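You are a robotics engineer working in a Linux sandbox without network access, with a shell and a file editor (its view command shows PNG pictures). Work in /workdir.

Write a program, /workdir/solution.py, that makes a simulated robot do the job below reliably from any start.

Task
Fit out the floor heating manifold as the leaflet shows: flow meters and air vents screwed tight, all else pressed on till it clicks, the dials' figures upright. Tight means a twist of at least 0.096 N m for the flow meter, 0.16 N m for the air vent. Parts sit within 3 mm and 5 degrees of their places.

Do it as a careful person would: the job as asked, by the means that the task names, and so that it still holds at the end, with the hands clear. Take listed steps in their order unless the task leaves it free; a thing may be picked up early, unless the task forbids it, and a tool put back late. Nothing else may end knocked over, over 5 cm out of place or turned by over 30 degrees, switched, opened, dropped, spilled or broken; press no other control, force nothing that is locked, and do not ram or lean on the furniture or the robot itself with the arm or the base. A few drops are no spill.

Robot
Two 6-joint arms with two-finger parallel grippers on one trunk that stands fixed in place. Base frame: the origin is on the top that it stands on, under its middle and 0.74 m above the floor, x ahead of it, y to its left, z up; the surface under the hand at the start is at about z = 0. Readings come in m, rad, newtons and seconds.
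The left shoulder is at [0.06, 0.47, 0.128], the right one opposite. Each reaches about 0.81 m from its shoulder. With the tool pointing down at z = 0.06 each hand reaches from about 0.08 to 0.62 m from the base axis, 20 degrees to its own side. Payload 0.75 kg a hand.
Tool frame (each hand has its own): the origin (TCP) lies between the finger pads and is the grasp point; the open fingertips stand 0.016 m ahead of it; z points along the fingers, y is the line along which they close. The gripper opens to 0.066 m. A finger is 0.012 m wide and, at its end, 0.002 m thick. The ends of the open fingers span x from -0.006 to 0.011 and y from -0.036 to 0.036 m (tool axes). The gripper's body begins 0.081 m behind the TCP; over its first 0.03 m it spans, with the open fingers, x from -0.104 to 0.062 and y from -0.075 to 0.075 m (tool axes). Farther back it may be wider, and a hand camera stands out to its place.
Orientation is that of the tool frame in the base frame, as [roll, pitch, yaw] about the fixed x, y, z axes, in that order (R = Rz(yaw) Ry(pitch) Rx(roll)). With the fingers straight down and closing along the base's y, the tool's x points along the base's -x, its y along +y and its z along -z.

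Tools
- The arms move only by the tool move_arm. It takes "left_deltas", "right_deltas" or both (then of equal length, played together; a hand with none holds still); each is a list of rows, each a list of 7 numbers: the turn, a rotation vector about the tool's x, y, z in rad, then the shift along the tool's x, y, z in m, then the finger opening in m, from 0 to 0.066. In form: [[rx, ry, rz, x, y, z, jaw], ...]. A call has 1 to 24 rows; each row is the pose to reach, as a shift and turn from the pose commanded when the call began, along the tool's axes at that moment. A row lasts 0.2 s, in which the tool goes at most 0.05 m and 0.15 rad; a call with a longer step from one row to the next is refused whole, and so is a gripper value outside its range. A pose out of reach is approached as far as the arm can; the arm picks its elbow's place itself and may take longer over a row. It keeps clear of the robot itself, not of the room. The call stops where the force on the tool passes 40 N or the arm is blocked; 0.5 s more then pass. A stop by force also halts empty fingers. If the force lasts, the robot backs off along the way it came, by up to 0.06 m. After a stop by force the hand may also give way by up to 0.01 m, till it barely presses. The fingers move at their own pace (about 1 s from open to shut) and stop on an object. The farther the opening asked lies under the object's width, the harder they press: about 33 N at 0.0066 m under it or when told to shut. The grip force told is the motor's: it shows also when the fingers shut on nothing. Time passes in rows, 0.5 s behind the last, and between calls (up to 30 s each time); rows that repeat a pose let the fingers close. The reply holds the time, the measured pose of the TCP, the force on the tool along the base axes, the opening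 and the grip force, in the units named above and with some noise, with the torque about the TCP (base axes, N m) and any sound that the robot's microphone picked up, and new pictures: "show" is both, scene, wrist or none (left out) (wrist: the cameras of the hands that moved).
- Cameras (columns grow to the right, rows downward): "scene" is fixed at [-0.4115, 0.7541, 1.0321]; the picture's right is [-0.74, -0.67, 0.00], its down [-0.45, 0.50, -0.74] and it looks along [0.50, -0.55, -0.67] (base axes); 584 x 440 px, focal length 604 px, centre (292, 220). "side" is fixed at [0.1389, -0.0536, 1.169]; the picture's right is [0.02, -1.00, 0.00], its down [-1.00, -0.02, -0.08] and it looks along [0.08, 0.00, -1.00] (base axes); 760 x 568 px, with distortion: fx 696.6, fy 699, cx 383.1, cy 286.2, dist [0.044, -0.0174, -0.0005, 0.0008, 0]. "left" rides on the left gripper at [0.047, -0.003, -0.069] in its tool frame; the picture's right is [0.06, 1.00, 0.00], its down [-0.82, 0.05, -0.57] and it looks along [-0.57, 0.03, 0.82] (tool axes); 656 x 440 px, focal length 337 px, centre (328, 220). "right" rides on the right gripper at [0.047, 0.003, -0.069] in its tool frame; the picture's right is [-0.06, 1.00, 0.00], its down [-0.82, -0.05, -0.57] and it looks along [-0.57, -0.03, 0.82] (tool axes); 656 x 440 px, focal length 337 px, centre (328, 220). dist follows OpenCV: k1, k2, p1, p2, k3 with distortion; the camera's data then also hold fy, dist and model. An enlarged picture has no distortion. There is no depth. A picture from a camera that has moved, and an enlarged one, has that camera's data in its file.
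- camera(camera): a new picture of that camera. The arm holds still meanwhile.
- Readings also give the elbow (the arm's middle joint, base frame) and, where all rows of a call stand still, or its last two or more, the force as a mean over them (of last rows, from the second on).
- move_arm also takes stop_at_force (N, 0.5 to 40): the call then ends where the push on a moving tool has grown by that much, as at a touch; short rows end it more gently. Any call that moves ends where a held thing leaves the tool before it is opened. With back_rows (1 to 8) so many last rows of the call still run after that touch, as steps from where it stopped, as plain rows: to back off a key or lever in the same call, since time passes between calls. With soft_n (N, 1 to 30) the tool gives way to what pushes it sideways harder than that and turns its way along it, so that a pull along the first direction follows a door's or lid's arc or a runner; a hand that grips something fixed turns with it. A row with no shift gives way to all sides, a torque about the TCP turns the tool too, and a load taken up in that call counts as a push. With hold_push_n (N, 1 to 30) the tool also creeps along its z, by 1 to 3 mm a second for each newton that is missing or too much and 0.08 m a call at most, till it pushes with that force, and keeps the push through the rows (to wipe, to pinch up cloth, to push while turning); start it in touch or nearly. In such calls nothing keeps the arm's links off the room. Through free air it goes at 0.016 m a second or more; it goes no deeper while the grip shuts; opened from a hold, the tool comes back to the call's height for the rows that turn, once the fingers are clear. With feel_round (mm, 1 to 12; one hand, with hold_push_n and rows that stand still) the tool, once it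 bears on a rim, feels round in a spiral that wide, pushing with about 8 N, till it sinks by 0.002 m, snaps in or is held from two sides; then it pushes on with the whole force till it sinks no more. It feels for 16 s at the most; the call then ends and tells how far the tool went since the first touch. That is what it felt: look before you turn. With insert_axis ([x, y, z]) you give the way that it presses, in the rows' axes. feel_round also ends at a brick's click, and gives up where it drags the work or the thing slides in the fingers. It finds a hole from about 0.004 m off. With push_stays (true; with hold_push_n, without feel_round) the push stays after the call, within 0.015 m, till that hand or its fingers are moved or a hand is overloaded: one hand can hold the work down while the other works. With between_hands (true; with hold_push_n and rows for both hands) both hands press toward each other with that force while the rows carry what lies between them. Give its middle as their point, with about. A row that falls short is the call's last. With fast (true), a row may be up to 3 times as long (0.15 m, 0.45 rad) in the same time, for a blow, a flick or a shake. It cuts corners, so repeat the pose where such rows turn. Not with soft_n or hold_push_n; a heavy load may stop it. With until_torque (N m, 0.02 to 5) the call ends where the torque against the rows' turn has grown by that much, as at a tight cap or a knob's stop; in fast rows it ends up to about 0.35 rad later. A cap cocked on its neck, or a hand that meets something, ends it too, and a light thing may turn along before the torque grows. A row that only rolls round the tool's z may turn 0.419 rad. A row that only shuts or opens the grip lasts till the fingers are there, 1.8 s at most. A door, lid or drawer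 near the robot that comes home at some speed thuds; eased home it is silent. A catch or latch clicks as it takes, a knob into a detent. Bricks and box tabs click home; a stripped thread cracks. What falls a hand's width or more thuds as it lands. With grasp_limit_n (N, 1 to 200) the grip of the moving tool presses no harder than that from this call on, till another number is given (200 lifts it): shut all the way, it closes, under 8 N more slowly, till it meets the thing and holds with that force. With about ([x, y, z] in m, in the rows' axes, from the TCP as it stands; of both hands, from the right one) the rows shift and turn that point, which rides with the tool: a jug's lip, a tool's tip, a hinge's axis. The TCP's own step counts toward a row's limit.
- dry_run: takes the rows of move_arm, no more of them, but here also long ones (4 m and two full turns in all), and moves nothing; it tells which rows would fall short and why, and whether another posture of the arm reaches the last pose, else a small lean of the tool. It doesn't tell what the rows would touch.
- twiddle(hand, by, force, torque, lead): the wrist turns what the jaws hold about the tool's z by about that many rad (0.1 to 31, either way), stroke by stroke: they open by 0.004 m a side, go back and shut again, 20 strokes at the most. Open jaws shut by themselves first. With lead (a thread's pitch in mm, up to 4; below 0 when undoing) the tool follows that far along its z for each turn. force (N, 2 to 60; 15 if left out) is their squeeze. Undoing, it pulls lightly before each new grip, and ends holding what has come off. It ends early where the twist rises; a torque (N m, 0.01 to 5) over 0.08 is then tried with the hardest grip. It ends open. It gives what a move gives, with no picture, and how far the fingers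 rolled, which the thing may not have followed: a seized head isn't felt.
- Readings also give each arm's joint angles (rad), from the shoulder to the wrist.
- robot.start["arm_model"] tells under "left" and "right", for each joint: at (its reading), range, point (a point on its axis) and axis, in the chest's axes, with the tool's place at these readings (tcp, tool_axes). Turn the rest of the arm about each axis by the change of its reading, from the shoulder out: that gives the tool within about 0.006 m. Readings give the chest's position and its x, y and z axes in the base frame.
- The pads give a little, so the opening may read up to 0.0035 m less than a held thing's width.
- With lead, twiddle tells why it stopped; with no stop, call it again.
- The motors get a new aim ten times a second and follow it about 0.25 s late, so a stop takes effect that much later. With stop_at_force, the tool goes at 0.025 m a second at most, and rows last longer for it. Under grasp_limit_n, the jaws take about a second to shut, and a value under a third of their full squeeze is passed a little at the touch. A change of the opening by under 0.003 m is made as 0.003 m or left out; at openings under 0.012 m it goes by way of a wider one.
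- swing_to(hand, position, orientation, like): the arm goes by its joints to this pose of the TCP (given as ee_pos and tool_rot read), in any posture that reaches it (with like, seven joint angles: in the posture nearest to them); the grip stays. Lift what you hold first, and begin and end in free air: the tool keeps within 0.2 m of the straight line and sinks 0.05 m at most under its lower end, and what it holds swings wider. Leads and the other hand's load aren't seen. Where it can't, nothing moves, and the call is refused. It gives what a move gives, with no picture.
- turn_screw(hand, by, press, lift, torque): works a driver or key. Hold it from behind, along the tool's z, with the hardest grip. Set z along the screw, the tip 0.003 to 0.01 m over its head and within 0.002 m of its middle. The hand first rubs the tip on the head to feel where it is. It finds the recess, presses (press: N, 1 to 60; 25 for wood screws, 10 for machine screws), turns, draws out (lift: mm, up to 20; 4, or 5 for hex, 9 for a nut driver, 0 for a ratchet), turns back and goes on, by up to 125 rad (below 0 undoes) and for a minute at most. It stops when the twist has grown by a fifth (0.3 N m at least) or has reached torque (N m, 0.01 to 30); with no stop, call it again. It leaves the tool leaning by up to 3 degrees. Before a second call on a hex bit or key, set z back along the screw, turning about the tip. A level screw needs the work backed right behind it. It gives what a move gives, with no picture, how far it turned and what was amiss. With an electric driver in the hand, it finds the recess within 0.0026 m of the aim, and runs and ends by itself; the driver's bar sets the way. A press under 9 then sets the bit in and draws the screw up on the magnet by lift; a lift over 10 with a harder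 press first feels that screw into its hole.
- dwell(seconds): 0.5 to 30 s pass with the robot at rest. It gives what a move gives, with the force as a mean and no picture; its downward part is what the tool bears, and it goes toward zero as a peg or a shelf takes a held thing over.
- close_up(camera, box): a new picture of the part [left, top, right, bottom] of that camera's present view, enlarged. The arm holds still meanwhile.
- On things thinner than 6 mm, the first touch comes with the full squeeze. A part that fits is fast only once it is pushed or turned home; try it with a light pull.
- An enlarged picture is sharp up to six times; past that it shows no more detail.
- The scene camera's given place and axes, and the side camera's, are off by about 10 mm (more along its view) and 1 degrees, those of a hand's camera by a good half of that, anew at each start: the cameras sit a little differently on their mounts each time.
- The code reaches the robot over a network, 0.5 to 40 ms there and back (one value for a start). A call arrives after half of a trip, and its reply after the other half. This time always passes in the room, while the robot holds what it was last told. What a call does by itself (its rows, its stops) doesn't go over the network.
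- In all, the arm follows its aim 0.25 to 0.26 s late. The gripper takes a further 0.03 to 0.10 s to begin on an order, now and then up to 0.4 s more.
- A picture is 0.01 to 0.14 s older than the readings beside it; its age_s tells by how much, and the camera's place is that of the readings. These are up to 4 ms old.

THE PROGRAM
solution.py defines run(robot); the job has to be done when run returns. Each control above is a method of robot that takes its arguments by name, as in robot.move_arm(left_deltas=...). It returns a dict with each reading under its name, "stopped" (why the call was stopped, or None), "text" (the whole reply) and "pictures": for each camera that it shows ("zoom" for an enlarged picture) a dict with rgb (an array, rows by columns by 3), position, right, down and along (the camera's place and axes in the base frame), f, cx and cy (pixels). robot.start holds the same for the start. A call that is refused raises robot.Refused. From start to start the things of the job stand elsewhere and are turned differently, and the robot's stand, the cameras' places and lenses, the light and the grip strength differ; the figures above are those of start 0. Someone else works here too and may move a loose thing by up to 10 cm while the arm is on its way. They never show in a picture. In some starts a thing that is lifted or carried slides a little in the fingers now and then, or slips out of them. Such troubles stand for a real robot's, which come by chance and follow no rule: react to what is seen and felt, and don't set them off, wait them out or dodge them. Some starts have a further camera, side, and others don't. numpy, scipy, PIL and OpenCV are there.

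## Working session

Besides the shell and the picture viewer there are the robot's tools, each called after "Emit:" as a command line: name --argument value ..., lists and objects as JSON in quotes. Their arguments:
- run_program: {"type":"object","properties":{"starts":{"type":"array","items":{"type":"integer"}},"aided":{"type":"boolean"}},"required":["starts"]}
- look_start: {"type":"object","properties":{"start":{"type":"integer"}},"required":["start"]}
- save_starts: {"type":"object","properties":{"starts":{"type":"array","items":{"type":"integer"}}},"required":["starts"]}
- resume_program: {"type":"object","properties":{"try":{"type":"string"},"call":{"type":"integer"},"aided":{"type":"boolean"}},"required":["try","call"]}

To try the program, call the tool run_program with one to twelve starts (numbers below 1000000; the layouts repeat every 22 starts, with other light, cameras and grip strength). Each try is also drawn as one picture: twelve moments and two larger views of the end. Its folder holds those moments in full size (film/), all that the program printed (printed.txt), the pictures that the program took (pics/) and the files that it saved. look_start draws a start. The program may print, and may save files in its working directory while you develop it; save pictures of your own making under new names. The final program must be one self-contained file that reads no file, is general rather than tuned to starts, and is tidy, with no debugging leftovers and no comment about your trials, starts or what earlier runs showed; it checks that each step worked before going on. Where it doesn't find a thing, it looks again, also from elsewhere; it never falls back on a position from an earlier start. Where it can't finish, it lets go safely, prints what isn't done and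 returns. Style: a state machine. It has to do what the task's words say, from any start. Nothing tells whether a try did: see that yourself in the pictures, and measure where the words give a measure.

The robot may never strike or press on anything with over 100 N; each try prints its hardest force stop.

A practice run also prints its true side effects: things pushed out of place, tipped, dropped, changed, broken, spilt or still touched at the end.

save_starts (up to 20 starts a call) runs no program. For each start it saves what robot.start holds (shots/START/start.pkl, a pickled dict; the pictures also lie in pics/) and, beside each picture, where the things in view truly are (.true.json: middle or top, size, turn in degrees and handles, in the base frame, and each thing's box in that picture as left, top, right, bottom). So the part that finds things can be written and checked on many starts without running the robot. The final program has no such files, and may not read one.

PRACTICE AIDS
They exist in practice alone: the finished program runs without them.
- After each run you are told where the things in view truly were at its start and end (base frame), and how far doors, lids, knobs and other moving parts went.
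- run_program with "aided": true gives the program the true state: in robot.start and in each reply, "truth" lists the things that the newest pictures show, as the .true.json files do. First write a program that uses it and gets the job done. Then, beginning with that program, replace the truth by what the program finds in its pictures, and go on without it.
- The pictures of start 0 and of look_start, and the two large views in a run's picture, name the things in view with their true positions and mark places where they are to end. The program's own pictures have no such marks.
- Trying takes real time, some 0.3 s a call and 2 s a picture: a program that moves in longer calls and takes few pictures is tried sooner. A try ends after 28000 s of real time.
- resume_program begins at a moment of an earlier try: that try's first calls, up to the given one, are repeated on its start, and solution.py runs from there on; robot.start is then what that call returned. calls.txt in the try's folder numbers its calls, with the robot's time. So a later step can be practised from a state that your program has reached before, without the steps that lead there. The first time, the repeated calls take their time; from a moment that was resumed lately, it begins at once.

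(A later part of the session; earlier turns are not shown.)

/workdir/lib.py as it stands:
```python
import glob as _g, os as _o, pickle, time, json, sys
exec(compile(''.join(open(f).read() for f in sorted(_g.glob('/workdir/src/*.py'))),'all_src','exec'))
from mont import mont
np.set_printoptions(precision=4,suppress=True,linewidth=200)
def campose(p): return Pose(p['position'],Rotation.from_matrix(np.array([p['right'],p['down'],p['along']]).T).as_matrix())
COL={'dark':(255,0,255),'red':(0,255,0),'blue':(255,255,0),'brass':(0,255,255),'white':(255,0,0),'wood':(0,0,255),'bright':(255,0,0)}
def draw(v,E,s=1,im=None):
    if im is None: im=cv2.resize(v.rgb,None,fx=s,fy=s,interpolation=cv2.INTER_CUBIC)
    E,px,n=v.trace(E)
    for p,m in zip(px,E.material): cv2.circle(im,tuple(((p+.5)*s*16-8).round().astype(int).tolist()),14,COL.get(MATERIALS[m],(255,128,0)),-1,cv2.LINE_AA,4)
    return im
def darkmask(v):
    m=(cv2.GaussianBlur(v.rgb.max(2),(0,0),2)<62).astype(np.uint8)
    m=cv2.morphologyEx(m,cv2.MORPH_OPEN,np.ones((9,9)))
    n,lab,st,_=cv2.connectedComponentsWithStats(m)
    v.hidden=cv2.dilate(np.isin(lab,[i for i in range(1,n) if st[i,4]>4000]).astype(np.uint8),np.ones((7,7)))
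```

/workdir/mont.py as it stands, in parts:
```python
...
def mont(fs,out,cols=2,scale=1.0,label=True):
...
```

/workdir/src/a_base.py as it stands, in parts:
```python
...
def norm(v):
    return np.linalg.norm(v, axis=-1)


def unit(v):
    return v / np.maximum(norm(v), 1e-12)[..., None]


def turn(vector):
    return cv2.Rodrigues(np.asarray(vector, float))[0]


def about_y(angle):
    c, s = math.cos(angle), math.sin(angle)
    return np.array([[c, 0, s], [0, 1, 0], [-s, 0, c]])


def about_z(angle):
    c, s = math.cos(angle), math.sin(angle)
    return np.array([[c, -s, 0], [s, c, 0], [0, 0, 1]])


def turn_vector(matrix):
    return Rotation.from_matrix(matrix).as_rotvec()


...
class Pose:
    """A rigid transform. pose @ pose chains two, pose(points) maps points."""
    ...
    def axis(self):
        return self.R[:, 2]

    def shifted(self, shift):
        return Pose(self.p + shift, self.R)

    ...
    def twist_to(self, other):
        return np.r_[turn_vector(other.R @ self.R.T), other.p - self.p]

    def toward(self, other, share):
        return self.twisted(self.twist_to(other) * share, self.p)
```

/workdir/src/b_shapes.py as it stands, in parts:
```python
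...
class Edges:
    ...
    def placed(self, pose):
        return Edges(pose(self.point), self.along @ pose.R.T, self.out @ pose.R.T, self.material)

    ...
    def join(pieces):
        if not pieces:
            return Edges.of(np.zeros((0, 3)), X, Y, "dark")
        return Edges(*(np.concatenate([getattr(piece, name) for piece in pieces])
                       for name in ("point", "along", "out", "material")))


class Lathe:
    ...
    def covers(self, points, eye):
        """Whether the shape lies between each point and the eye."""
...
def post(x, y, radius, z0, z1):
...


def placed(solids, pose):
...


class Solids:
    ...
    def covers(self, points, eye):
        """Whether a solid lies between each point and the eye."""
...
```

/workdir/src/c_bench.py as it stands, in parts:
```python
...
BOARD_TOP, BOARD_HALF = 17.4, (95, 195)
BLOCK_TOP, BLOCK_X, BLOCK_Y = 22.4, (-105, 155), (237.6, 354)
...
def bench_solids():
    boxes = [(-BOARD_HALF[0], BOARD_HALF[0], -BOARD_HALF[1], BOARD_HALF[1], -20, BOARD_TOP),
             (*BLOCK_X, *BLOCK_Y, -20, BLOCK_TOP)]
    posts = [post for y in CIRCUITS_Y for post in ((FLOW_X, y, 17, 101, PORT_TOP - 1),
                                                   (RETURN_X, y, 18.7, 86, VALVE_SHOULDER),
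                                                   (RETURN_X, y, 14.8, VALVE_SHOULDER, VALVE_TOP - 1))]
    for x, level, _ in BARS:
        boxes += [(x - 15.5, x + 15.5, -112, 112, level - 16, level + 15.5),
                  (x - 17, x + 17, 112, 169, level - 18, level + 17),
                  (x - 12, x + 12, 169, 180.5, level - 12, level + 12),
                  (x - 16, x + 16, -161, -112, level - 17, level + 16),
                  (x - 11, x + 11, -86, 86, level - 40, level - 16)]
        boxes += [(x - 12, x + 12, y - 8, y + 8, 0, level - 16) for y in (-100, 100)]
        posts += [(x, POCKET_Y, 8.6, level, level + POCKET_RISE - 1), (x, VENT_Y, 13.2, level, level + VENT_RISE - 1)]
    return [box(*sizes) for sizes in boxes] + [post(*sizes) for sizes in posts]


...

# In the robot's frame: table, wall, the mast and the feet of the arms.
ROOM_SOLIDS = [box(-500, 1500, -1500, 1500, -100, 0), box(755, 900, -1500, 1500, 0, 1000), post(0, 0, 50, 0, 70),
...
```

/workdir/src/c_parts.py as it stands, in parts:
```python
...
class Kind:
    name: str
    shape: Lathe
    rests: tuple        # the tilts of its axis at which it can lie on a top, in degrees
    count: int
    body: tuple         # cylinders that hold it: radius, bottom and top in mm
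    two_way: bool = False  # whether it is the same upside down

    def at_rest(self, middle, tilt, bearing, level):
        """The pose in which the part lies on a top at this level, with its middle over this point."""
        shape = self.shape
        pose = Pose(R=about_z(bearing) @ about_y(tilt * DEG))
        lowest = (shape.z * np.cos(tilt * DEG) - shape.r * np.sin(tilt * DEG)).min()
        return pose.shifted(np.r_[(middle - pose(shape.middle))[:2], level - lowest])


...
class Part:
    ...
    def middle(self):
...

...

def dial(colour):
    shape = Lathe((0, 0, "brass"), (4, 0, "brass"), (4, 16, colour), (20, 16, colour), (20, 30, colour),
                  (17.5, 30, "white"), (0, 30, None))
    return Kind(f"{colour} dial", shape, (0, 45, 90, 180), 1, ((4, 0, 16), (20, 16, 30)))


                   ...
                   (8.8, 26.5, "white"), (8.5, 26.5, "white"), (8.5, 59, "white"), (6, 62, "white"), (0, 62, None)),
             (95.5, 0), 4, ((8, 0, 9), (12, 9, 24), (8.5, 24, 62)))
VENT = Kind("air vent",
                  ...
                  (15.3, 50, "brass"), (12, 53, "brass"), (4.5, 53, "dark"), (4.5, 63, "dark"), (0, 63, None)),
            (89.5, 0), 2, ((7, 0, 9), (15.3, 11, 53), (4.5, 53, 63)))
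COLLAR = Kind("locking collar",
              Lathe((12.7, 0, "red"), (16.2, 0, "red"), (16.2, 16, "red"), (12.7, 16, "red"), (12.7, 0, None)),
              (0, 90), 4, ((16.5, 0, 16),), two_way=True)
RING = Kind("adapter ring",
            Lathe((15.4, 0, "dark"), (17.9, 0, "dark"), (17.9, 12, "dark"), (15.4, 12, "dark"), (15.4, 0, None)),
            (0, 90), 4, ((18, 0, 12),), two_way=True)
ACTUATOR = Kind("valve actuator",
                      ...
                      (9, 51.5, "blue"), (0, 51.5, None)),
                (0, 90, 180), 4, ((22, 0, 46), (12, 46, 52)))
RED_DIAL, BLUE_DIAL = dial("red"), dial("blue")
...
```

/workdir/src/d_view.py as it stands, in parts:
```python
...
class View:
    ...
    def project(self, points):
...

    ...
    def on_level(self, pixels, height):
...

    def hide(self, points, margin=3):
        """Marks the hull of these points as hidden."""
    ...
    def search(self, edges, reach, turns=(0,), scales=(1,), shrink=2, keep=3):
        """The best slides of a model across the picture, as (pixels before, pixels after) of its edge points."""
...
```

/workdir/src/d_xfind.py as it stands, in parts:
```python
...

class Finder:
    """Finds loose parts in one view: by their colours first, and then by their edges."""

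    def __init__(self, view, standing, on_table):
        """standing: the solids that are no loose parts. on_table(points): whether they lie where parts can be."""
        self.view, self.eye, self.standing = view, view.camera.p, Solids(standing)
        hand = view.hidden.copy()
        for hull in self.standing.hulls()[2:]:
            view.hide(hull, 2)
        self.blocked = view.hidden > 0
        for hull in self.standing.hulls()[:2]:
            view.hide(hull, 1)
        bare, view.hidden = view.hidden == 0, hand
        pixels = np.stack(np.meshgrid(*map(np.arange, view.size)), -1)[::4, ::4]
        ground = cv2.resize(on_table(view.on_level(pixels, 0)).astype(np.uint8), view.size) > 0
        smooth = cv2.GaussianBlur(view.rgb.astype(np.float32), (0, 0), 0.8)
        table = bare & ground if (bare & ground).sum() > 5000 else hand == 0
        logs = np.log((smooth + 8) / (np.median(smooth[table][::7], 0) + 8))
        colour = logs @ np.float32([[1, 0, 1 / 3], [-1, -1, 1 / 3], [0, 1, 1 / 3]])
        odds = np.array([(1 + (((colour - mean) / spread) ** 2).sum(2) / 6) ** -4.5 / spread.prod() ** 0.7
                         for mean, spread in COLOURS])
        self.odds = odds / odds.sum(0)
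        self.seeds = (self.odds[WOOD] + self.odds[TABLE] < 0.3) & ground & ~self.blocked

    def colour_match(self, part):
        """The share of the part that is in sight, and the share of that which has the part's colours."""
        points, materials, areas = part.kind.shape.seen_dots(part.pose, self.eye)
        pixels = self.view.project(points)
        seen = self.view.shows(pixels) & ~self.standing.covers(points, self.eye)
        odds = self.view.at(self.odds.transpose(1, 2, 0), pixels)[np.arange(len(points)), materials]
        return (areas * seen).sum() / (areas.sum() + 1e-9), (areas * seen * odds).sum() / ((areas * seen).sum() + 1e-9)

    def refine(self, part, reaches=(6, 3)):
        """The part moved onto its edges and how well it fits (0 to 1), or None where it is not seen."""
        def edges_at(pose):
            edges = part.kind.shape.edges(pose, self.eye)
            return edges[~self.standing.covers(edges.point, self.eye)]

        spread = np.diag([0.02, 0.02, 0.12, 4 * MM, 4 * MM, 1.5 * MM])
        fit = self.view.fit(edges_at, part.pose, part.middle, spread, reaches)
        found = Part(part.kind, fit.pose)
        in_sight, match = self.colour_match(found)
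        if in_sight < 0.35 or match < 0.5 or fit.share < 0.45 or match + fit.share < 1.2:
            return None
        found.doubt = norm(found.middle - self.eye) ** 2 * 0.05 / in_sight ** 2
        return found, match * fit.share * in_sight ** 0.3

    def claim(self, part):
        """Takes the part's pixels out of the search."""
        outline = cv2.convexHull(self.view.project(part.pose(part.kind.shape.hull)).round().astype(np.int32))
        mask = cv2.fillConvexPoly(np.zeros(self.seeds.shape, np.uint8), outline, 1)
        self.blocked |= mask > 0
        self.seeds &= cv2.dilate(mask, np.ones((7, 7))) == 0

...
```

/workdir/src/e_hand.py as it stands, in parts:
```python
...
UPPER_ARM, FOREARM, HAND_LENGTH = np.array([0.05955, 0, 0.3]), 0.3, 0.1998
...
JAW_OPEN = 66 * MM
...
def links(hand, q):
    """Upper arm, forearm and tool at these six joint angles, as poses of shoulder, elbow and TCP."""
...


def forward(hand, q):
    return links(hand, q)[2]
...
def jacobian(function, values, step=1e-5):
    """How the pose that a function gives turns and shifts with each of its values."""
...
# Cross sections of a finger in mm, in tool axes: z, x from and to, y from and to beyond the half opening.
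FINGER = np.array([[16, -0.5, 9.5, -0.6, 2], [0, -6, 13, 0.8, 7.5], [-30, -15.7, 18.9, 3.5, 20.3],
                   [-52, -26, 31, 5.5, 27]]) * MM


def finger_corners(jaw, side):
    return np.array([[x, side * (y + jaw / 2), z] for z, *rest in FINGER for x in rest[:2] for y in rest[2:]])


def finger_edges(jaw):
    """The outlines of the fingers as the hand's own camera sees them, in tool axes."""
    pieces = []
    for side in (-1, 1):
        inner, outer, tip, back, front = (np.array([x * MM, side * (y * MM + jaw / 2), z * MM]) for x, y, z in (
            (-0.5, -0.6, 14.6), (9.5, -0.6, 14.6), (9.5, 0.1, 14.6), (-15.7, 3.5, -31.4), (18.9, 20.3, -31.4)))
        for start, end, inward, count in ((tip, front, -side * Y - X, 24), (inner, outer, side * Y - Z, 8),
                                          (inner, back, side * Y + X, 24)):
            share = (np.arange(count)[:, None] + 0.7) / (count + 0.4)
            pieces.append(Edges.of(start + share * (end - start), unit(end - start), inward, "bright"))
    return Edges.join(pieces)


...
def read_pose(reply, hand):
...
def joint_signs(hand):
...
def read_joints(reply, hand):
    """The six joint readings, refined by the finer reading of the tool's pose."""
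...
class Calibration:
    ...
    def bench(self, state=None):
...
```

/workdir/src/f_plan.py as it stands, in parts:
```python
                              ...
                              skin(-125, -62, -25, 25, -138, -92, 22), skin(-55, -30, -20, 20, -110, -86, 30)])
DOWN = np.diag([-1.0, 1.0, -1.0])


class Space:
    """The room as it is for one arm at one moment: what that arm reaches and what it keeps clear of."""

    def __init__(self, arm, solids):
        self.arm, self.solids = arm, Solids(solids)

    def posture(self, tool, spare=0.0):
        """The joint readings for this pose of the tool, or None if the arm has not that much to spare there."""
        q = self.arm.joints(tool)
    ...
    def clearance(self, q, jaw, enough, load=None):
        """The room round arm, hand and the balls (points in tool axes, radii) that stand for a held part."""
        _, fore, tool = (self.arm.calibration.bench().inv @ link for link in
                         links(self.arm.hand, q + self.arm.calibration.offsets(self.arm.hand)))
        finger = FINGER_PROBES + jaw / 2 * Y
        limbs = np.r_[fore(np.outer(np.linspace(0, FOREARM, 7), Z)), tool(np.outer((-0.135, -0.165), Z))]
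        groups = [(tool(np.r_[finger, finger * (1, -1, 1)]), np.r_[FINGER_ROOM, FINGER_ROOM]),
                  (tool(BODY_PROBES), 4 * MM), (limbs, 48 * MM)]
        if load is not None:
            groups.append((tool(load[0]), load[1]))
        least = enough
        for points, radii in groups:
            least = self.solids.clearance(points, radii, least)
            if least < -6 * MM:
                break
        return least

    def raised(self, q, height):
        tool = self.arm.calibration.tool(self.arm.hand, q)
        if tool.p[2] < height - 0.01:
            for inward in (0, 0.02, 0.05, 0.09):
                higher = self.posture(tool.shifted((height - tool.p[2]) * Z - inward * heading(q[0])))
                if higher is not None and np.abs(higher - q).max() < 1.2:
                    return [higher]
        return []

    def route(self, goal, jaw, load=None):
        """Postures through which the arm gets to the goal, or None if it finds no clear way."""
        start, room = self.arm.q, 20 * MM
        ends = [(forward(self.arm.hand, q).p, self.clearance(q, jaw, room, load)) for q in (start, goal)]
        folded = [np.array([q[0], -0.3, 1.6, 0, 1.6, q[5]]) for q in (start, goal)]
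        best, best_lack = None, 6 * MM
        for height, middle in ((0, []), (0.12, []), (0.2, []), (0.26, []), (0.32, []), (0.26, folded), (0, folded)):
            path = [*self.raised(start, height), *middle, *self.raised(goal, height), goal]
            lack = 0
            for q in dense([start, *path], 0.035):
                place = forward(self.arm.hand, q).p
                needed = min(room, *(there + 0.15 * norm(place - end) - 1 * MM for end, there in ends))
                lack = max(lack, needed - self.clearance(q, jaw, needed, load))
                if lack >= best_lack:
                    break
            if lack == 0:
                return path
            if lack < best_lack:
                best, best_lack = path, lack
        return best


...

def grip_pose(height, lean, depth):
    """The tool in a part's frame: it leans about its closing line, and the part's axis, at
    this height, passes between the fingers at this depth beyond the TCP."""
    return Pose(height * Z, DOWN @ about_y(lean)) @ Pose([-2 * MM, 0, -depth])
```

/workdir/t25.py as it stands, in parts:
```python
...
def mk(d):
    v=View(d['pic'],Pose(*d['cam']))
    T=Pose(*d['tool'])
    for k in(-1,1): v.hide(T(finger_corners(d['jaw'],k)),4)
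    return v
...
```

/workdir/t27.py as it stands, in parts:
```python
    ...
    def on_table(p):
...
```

```bash
cd /workdir; python3 - <<'E'
import re
# ---- bench: straps, room
s=open('src/c_bench.py').read()
s=s.replace('''(*BLOCK_X, *BLOCK_Y, -20, BLOCK_TOP)]
''','''(*BLOCK_X, *BLOCK_Y, -20, BLOCK_TOP),
             *((-84, 84, y - 10, y + 10, 0, BOARD_TOP + 2) for y in (-100, 100))]
''')
i=s.index("# In the robot's frame")
s=s[:i]+'''# In the robot's frame: the wall, the mast and the feet of the arms.
ROOM_SOLIDS = [box(755, 900, -1500, 1500, 0, 1000), post(0, 0, 50, 0, 70),
               *placed([post(0, 0, 32, 0, 900)], Pose(0.06 * Z, turn(-30 * DEG * Y))),
               *(solid for y in (-470, 470) for solid in (post(60, y, 105, 0, 22), post(60, y, 62, 0, 180),
                                                          box(-160, 0, y - 60, y + 60, 0, 110)))]
'''
open('src/c_bench.py','w').write(s)
s=open('src/e_hand.py').read()
s=s.replace('''def finger_corners(jaw, side):
    return np.array([[x, side * (y + jaw / 2), z] for z, *rest in FINGER for x in rest[:2] for y in rest[2:]])
''','''CARRIAGE = np.array([[-38, -16, 24, 7, 36], [-48, -24, 33, 7, 36], [-66, -24, 33, 7, 36]]) * MM


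def finger_hulls(jaw):
    """The corners of the fingers and of their carriages, in tool axes."""
    return [np.array([[x, side * (y + jaw / 2), z] for z, *rest in sections for x in rest[:2] for y in rest[2:]])
            for sections in (FINGER, CARRIAGE) for side in (-1, 1)]
''').replace("]]) * MM\n\n\nCARRIAGE","]]) * MM\nCARRIAGE")
open('src/e_hand.py','w').write(s)
s=open('t25.py').read()
s=s.replace("for k in(-1,1): v.hide(T(finger_corners(d['jaw'],k)),4)","for k in finger_hulls(d['jaw']): v.hide(T(k),4)")
open('t25.py','w').write(s)
E
cat > t29.py <<'E'
from t25 import *
D=sorted([d for d in V if d['s'] in(1,5)],key=lambda d:d['jaw']); J=sorted(set(round(d['jaw'],3) for d in D)); print(J); out=[]
for j in J:
  for d in [d for d in D if abs(d['jaw']-j)<.001][-1:]:
    v=mk(d); im=np.clip(v.rgb*1.6,0,255).astype(np.uint8); cv2.drawContours(im,cv2.findContours(v.hidden,cv2.RETR_LIST,1)[0],-1,(0,255,0),1); out.append(im)
mont(out[:6],'v/a.png',3,.7)
E
python3 t29.py
```

```text
[0.0, 0.03, 0.045, 0.066]
```

View /workdir/v/a.png

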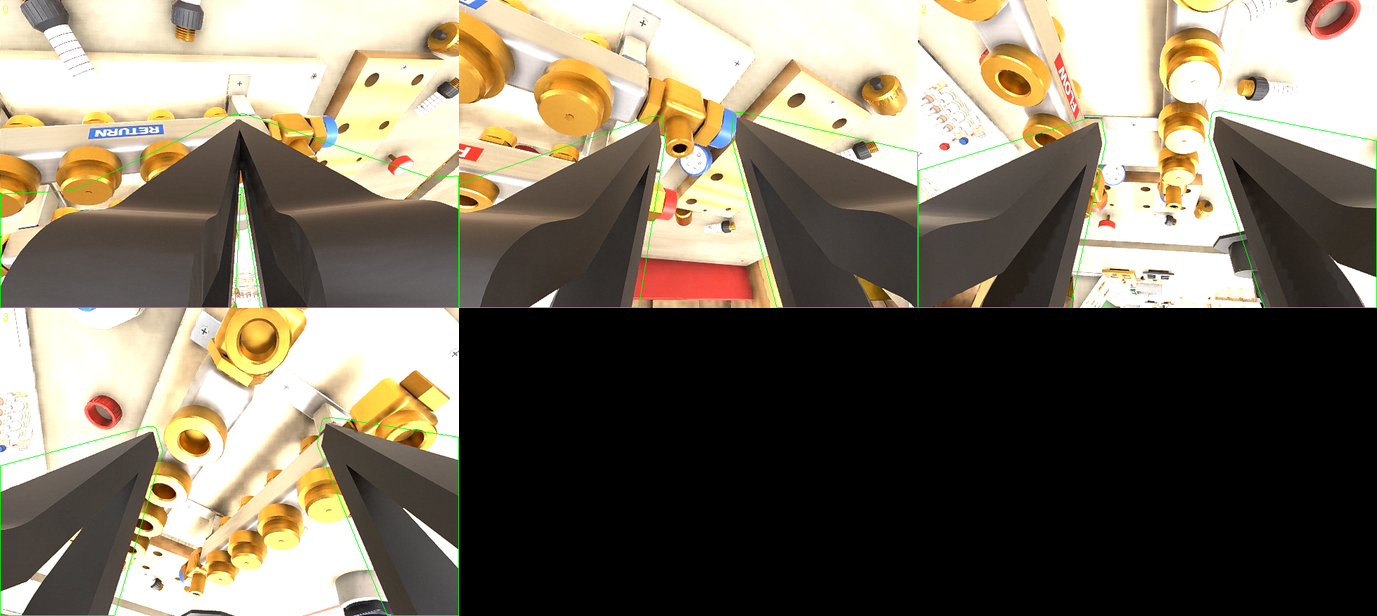

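```bash
cd /workdir; python3 - <<'E'
s=open('src/e_hand.py').read()
i=s.index("FINGER = np.array"); j=s.index("def finger_edges")
s=s[:i]+'''FINGER = np.array([[16, -0.5, 9.5, -0.6, 2], [0, -6, 13, 0.8, 7.5], [-30, -15.7, 18.9, 3.5, 20.3],
                   [-44, -22, 28, 5, 29], [-66, -26, 33, 5.5, 29]]) * MM


def finger_hulls(jaw):
    """The corners of the fingers' outer and inner halves, in tool axes."""
    return [np.array([[x, side * (y + jaw / 2), z] for z, *rest in sections for x in rest[:2] for y in rest[2:]])
            for sections in (FINGER[:3], FINGER[2:]) for side in (-1, 1)]


'''+s[j:]
open('src/e_hand.py','w').write(s)

s=open('src/c_parts.py').read()
s=s.replace('''    two_way: bool = False  # whether it is the same upside down
''','''    width: float        # where it is gripped
    grips: list         # poses of the tool in the part's frame, the best first
    two_way: bool = False  # whether it is the same upside down
''')
s=s.replace('''def dial(colour):''','''DOWN = np.diag([-1.0, 1.0, -1.0])


def grips(*rows):
    """Each row gives a height on the part's axis (mm), the tool's lean to either side about its
    closing line (degrees), and how far beyond the TCP that point lies between the fingers (mm)."""
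    return [Pose(height * MM * Z, DOWN @ about_y(side * lean * DEG)) @ Pose([-2 * MM, 0, -depth * MM])
            for height, lean, depth in rows for side in ((1, -1) if lean % 180 else (1,))]


def dial(colour):''')
s=s.replace("1, ((4, 0, 16), (20, 16, 30)))",'''1, ((4, 0, 16), (20, 16, 30)), 40 * MM,
                grips((23, 0, 5), (23, 15, 5), (23, 30, 5), (23, 45, 5), (23, 65, 5), (24, 135, 15), (24, 180, 12)))''')
s=s.replace("(8.5, 24, 62)))",'''(8.5, 24, 62)), 17 * MM,
             grips((39, 60, 11), (39, 72, 10.5), (39, 50, 11.5), (39, 85, 9.5), (40, 40, 12), (39, 110, 10.5),
                   (42, 0, 5), (42, 25, 6)))''')
s=s.replace("(4.5, 53, 63)))",'''(4.5, 53, 63)), 30.5 * MM,
            grips((34, 60, 7), (34, 72, 7), (34, 50, 7), (34, 85, 7), (35, 40, 7), (34, 60, 11), (34, 75, 11),
                  (34, 110, 9), (35, 0, 5), (35, 25, 6)))''')
s=s.replace('''((16.5, 0, 16),), two_way''','''((16.5, 0, 16),), 33 * MM,
              grips((2, 0, 16), (4, 15, 16), (5.8, 30, 16), (7, 42, 16), (8, 60, 10), (8, 90, 8)), two_way''')
s=s.replace('''((18, 0, 12),), two_way''','''((18, 0, 12),), 36 * MM,
            grips((1.5, 0, 16), (3.5, 15, 16), (5.3, 30, 16), (6, 50, 11), (6, 90, 8)), two_way''')
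s=s.replace('''(12, 46, 52)))''','''(12, 46, 52)), 44 * MM,
                grips((30, 0, 6), (30, 15, 6), (30, 30, 6), (30, 45, 6), (28, 62, 4), (26, 135, 6)))''')
open('src/c_parts.py','w').write(s)

s=open('src/d_xfind.py').read()
s=s.replace('''    def claim(self, part):''','''    def again(self, part):
        """The part, if it is still about where it was."""
        reach = (10 * MM + part.doubt) * self.view.f / norm(part.middle - self.eye)
        for points, pixels in self.view.search(self.edges_of(part.kind)(part.pose), reach, keep=2):
            before, after = (self.view.on_level(where.mean(0), part.middle[2]) for where in (self.view.project(points), pixels))
            if found := self.refine(Part(part.kind, part.pose.shifted(after - before))):
                return found[0]
        return None

    def claim(self, part):''')
s=s.replace('''        def edges_at(pose):
            edges = part.kind.shape.edges(pose, self.eye)
            return edges[~self.standing.covers(edges.point, self.eye)]

''','').replace("self.view.fit(edges_at, part.pose","self.view.fit(self.edges_of(part.kind), part.pose")
s=s.replace('''    def colour_match(self, part):''','''    def edges_of(self, kind):
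        def edges_at(pose):
            edges = kind.shape.edges(pose, self.eye)
            return edges[~self.standing.covers(edges.point, self.eye)]
        return edges_at

    def colour_match(self, part):''')
s=s.replace('''        ground = cv2.resize(on_table(view.on_level(pixels, 0)).astype(np.uint8), view.size) > 0
''','''        points = view.on_level(pixels, 0)
        ground = cv2.resize((on_table(points) & well_seen(points, self.eye)).astype(np.uint8), view.size) > 0
''')
s=s.replace('''class Finder:''','''def well_seen(points, eye):
    distance = norm(points - eye)
    return (distance < 0.5) & (eye[2] - points[..., 2] > 0.5 * distance)


class Finder:''')
open('src/d_xfind.py','w').write(s)

s=open('src/f_plan.py').read()
s=s.replace("DOWN = np.diag([-1.0, 1.0, -1.0])\n","")
s=s[:s.index("def grip_pose")].rstrip()+"\n"
s=s.replace('''            least = self.solids.clearance(points, radii, least)
''','''            over_table = (points[:, 2] - radii).min()
            least = self.solids.clearance(points, radii, min(least, 4 * over_table))
''')
s=s.replace('''that stand for a held part."""''','''that stand for a held part.

        Room over the table counts fourfold, as its height is known best.
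        """''')
s=s.replace('''((0, []), (0.12, []), (0.2, []), (0.26, []), (0.32, []), (0.26, folded), (0, folded)):''','''((lowest, []), (0.2, []), (0.26, []), (0.32, []), (0.26, folded), (0, folded)):''')
s=s.replace('''        best, best_lack = None, 6 * MM
''','''        best, best_lack, lowest = None, 6 * MM, 0.12 if norm(ends[0][0] - ends[1][0]) > 0.05 else 0
''')
s=s.replace('''    def raised(self, q, height):''','''    def rate(self, tools, jaw, floor=-math.inf):
        """How good it is to pass through these poses: the least clearance, less a little for an awkward posture."""
        postures = [self.posture(tool, 0.09) for tool in tools]
        if any(q is None or np.abs(q - postures[0]).max() > 1.2 for q in postures):
            return -math.inf
        q = postures[0]
        awkward = MM * (0.5 * abs(q[3]) + 0.15 * abs(q[5]) + 4 * max(0, 0.95 - q[2]) + 4 * max(0, 0.6 - q[4])
                        + 8 * abs(tools[0].R[2, 1]))
        least = AMPLE
        for q in postures:
            if least - awkward > floor:
                least = self.clearance(q, jaw, least)
        return least - awkward

    def strokes(self, point, jaw):
        """The postures along the longest clockwise stroke about the upright through this point, and its angle."""
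        best, best_value, step = ([], 0.0), 0, 10 * DEG
        for lean in np.array([0, 12, -12, 22, -22, 32, -32, 42]) * DEG:
            grip = Pose(R=DOWN @ about_y(lean)) @ Pose(-6 * MM * Z)
            ring = [self.posture(Pose(point, about_z(-k * step)) @ grip, 0.08) for k in range(36)]
            ring = [q if q is not None and q[2] > 0.7 and self.clearance(q, jaw, 3 * MM) > 2 * MM else None for q in ring]
            run = []
            for q in ring * 2:
                run = [] if q is None else run + [q] if run and np.abs(q - run[-1]).max() < 0.6 else [q]
                angle = (len(run) - 1) * step
                if angle > 0.5 and (value := 1 / (1 / angle + 0.6 * abs(lean))) > best_value:
                    best, best_value = (run, angle), value
            if best[1] > np.pi:
                break
        return Strokes(self.arm, *best, best_value)

    def vantage(self, centre, distance, worth):
        """The posture, among those that aim the camera at the centre, whose view is worth most, and that worth."""
        mount, best = self.arm.calibration.mount(self.arm.hand), (0, None)
        for yaw in np.arange(12) * np.pi / 6:
            for tilt in np.array([17, 0, -18, 35]) * DEG:
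                R = about_z(yaw) @ DOWN @ about_y(tilt)
                tool = Pose(centre - R @ mount(distance * unit(np.array([0, -0.3, 1]))), R)
                q = self.posture(tool, 0.1)
                if q is not None and tool.p[2] > 0.1:
                    effort = 1 + 0.06 * np.abs(q - self.arm.q).sum()
                    value = worth(tool @ mount) / effort
                    if value > best[0] and self.clearance(q, JAW_OPEN, 0.02) >= 0.02:
                        best = (value, q)
        return best

    def raised(self, q, height):''')
s=s.replace('''class Space:''','''AMPLE = 6 * MM


@dataclass
class Strokes:
    arm: "Arm"
    postures: list
    angle: float
    value: float


class Space:''')
open('src/f_plan.py','w').write(s)
E
cat > src/g_arm.py <<'E'


# ---------------------------------------------------------------- moving an arm

COMPLIANCE = np.array([2.2, 2.2, 2.2, 13, 8, 20]) * 1e-3  # rad per N m


class Mishap(Exception):
    """A move that could not be made, or that did not end as it should."""


def joint_lag(hand, q, way):
    """How far the command has to lead each joint against sag and friction, moving this way (-1 to 1)."""
    upper, fore, tool = links(hand, q)
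    wrist = fore(FOREARM * Z)
    masses = ((0.8, (upper.p + fore.p) / 2), (0.7, (fore.p + wrist) / 2), (1.0, wrist + tool.R @ [-0.01, 0, 0.07]))
    joints = ((upper.p, Z, 0), (upper.p, upper.R[:, 1], 0), (fore.p, fore.R[:, 1], 1), (wrist, fore.axis, 2),
              (wrist, fore.R @ about_z(q[3])[:, 1], 2), (wrist, tool.axis, 2))
    load = np.array([sum(9.8 * mass * (axis[1] * (centre - point)[0] - axis[0] * (centre - point)[1])
                         for mass, centre in masses[first:]) for point, axis, first in joints])
    friction = 1e-3 * (np.array([1.8, 2.8, 3, 3.5, 4.3, 4]) + 1.5 * np.abs(load))
    return way * friction - COMPLIANCE * load - np.array([0, 0.0021, 0, 0, 0, 0])


class Arm:
    """One arm, moved by its joints so that their friction and give can be allowed for."""

    def __init__(self, robot, hand, calibration):
        self.robot, self.hand, self.calibration = robot, hand, calibration
        self.grip, self.heard = JAW_OPEN, ""
        self.take(robot.start)
        self.aim, self.in_step = self.q + joint_lag(hand, self.q, 0), False
        self.rest = np.array([0.0, -0.3, 1.6, 0, 1.85, 0])

    def take(self, reply):
        self.q = read_joints(reply, self.hand)
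        self.jaw = reply[f"{self.hand}_opening"]
        self.force = np.array(reply[f"{self.hand}_ft_force"])
        self.twist = -np.array(reply[f"{self.hand}_ft_torque"]) @ read_pose(reply, self.hand).axis
        self.heard += "".join(line for line in reply.get("text", "").splitlines() if line.startswith("heard"))

    @property
    def tool(self):
        return self.calibration.tool(self.hand, self.q)

    @property
    def solids(self):
        upper, fore, tool = (self.calibration.bench().inv @ link for link in links(self.hand, self.q))
        return (placed([box(-45, 100, -45, 45, 0, 340)], upper) + placed([post(0, 0, 48, 0, 340)], fore)
                + placed([box(-125, 63, -76, 76, -200, -70), box(-26, 31, -60, 60, -70, 16)], tool))

    def joints(self, pose):
        return self.calibration.joints(self.hand, pose)

    def reach(self, pose, near):
        q = self.joints(pose)
        if q is None or np.abs(q - near).max() > 1:
            raise Mishap("a pose is out of reach")
        return q

    def command(self, control, **arguments):
        try:
            reply = control(**arguments)
        except self.robot.Refused as refusal:
            raise Mishap(f"refused: {refusal}") from None
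        self.take(reply)
        if reply["stopped"]:
            self.aim, self.in_step = self.q, False
            raise Mishap(f"stopped: {reply['stopped']}")

    def swing(self, q):
        """Goes to a posture by an absolute command, after which the aim is known exactly."""
        aim = q + joint_lag(self.hand, q, np.tanh((q - self.q) / 0.02))
        pose = forward(self.hand, aim)
        self.command(self.robot.swing_to, hand=self.hand, position=pose.p.tolist(),
                     orientation=Rotation.from_matrix(pose.R).as_euler("xyz").tolist(),
                     like=np.insert(aim * joint_signs(self.hand), 2, 0).tolist())
        self.aim, self.in_step = aim, True

    def send(self, aims, **options):
        """Plays these joint aims, a row each."""
        for batch in np.array_split(np.array(aims), math.ceil(len(aims) / 24)):
            start = forward(self.hand, self.aim).inv
            steps = [start @ forward(self.hand, aim) for aim in batch]
            rows = np.array([[*turn_vector(step.R), *step.p, self.grip] for step in steps])
            self.command(self.robot.move_arm, **{f"{self.hand}_deltas": rows.tolist()}, **options)
            self.aim = batch[-1]
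            if np.abs(self.aim - self.q).max() > 0.15:
                self.aim, self.in_step = self.q, False
                raise Mishap("the arm fell short")

    def play(self, aims, step, spin=0.135):
        """Passes through these aims in rows of about this step and spin."""
        way = np.array([self.aim, *aims])
        way = np.concatenate([way[:1]] + [np.linspace(a, b, 2 + int(np.abs(b - a).max() / 0.1))[1:]
                                          for a, b in zip(way, way[1:])])
        poses = [forward(self.hand, aim) for aim in way]
        twists = np.array([a.twist_to(b) for a, b in zip(poses, poses[1:])])
        rows = np.max([norm(twists[:, :3]) / spin, norm(twists[:, 3:]) / step,
                       np.abs(np.diff(way[:, :5], axis=0)).max(1) / 0.17], 0)
        rows = np.r_[0, np.cumsum(rows + 1e-6)]
        moments = np.linspace(0, rows[-1], 1 + math.ceil(rows[-1]))[1:]
        aims = np.array([np.interp(moments, rows, joint) for joint in way.T]).T
        self.send(aims, **({"fast": True} if spin > 0.15 else {}))

    def lead(self, q, point, force):
        """How far the command has to lead the joints for the hand to press down with this force at a point."""
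        slopes = jacobian(lambda angles: self.calibration.tool(self.hand, angles), q)
        lever = point - self.calibration.tool(self.hand, q).p
        return COMPLIANCE * (slopes.T @ np.r_[np.cross(lever, -force * Z), -force * Z])

    def follow(self, path, step=0.045, spin=0.135, lead=0):
        """Moves through these postures."""
        aims, before, way = [], self.q, np.zeros(6)
        for q in path:
            way = np.clip(way + (q - before) / 0.004, -1, 1)
            lag = joint_lag(self.hand, q, way) + lead
            aims += [before + lag, q + lag]
            before = q
        self.play(aims, step, spin)

    def line(self, goal, step=0.02, within=None):
        """Moves the tool straight to a pose, and then corrects it till it is within so much of it."""
        start, path = self.tool, [self.q]
        count = 1 + int(norm(goal.p - start.p) / 0.015 + norm(start.twist_to(goal)[:3]) / 0.15)
        for k in range(count):
            path.append(self.reach(start.toward(goal, (k + 1) / count), path[-1]))
        self.follow(path[1:], step)
        for _ in range(4 if within else 0):
            if norm((goal.p - self.tool.p) * (1, 1, 0.4)) > within:
                self.nudge(path[-1])

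    def nudge(self, q):
        """A small correction: joints that have to turn back first take up their friction."""
        need, lag = q - self.q, self.aim - self.q
        edge = joint_lag(self.hand, q, 0.85 * np.sign(need))
        self.play([np.where(np.abs(need) < 0.0012, self.aim, q + np.where(need * (edge - lag) > 0, edge, lag))], 0.03)

    def press(self, tool, point, force):
        """Presses straight down through a point, with the tool at about this pose."""
        q = self.reach(tool, self.q)
        way = np.clip((self.reach(tool.shifted(-3 * MM * Z), q) - q) / 0.004, -1, 1)
        self.play([q + joint_lag(self.hand, q, way) + self.lead(q, point, force)], 3 * MM)

    def set_grip(self, opening):
        self.grip = min(opening, JAW_OPEN)
        self.send([self.aim])
E
python3 t29.py; python3 - <<'E'
import pickle
s,l=pickle.load(open('/workdir/runs/014_start3/log.pkl','rb')); print(s.keys()); print(l[-3][2]['text'])
E
```

```text
[0.0, 0.03, 0.045, 0.066]
dict_keys(['stopped', 'text', 'clock', 'left_ee_pos', 'left_tool_rot', 'left_ft_force', 'left_ft_torque', 'left_opening', 'left_gripper_force', 'left_joint angles', 'left_elbow', 'right_ee_pos', 'right_tool_rot', 'right_ft_force', 'right_ft_torque', 'right_opening', 'right_gripper_force', 'right_joint angles', 'right_elbow', 'chest position', 'chest axes', 'truth', 'pictures', 'arm_model'])
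clock: 146.8
left_ee_pos: [0.3671, 0.1072, 0.1551]
left_tool_rot: [-3.129, 0.019, -1.217]
left_ft_force: [0.3, -2.5, -1.0]
left_ft_torque: [0.01, -0.05, 0.0]
left_opening: 0.0282
left_gripper_force: 0.1
left_joint angles: [0.876, 0.428, 0.0, 1.215, -0.017, 1.511, 2.801]
left_elbow: [0.1741, 0.333, 0.3758]
right_ee_pos: [0.3008, -0.4699, 0.325]
right_tool_rot: [-3.138, -0.01, -3.138]
right_ft_force: [0.1, 0.5, -0.1]
right_ft_torque: [-0.02, 0.01, 0.0]
right_opening: 0.066
right_gripper_force: 0.0
right_joint angles: [0.003, -0.333, 0.0, 1.587, -0.003, 1.899, -0.003]
right_elbow: [0.018, -0.47, 0.4312]
left joints allow a turn about the tool's z of: [5.76, -0.175]
chest position: [0.0, -0.0, 0.1283]
chest axes: [[1.0, 0.0, 0.0], [0.0, 1.0, 0.0], [0.0, 0.0, 1.0]]
```

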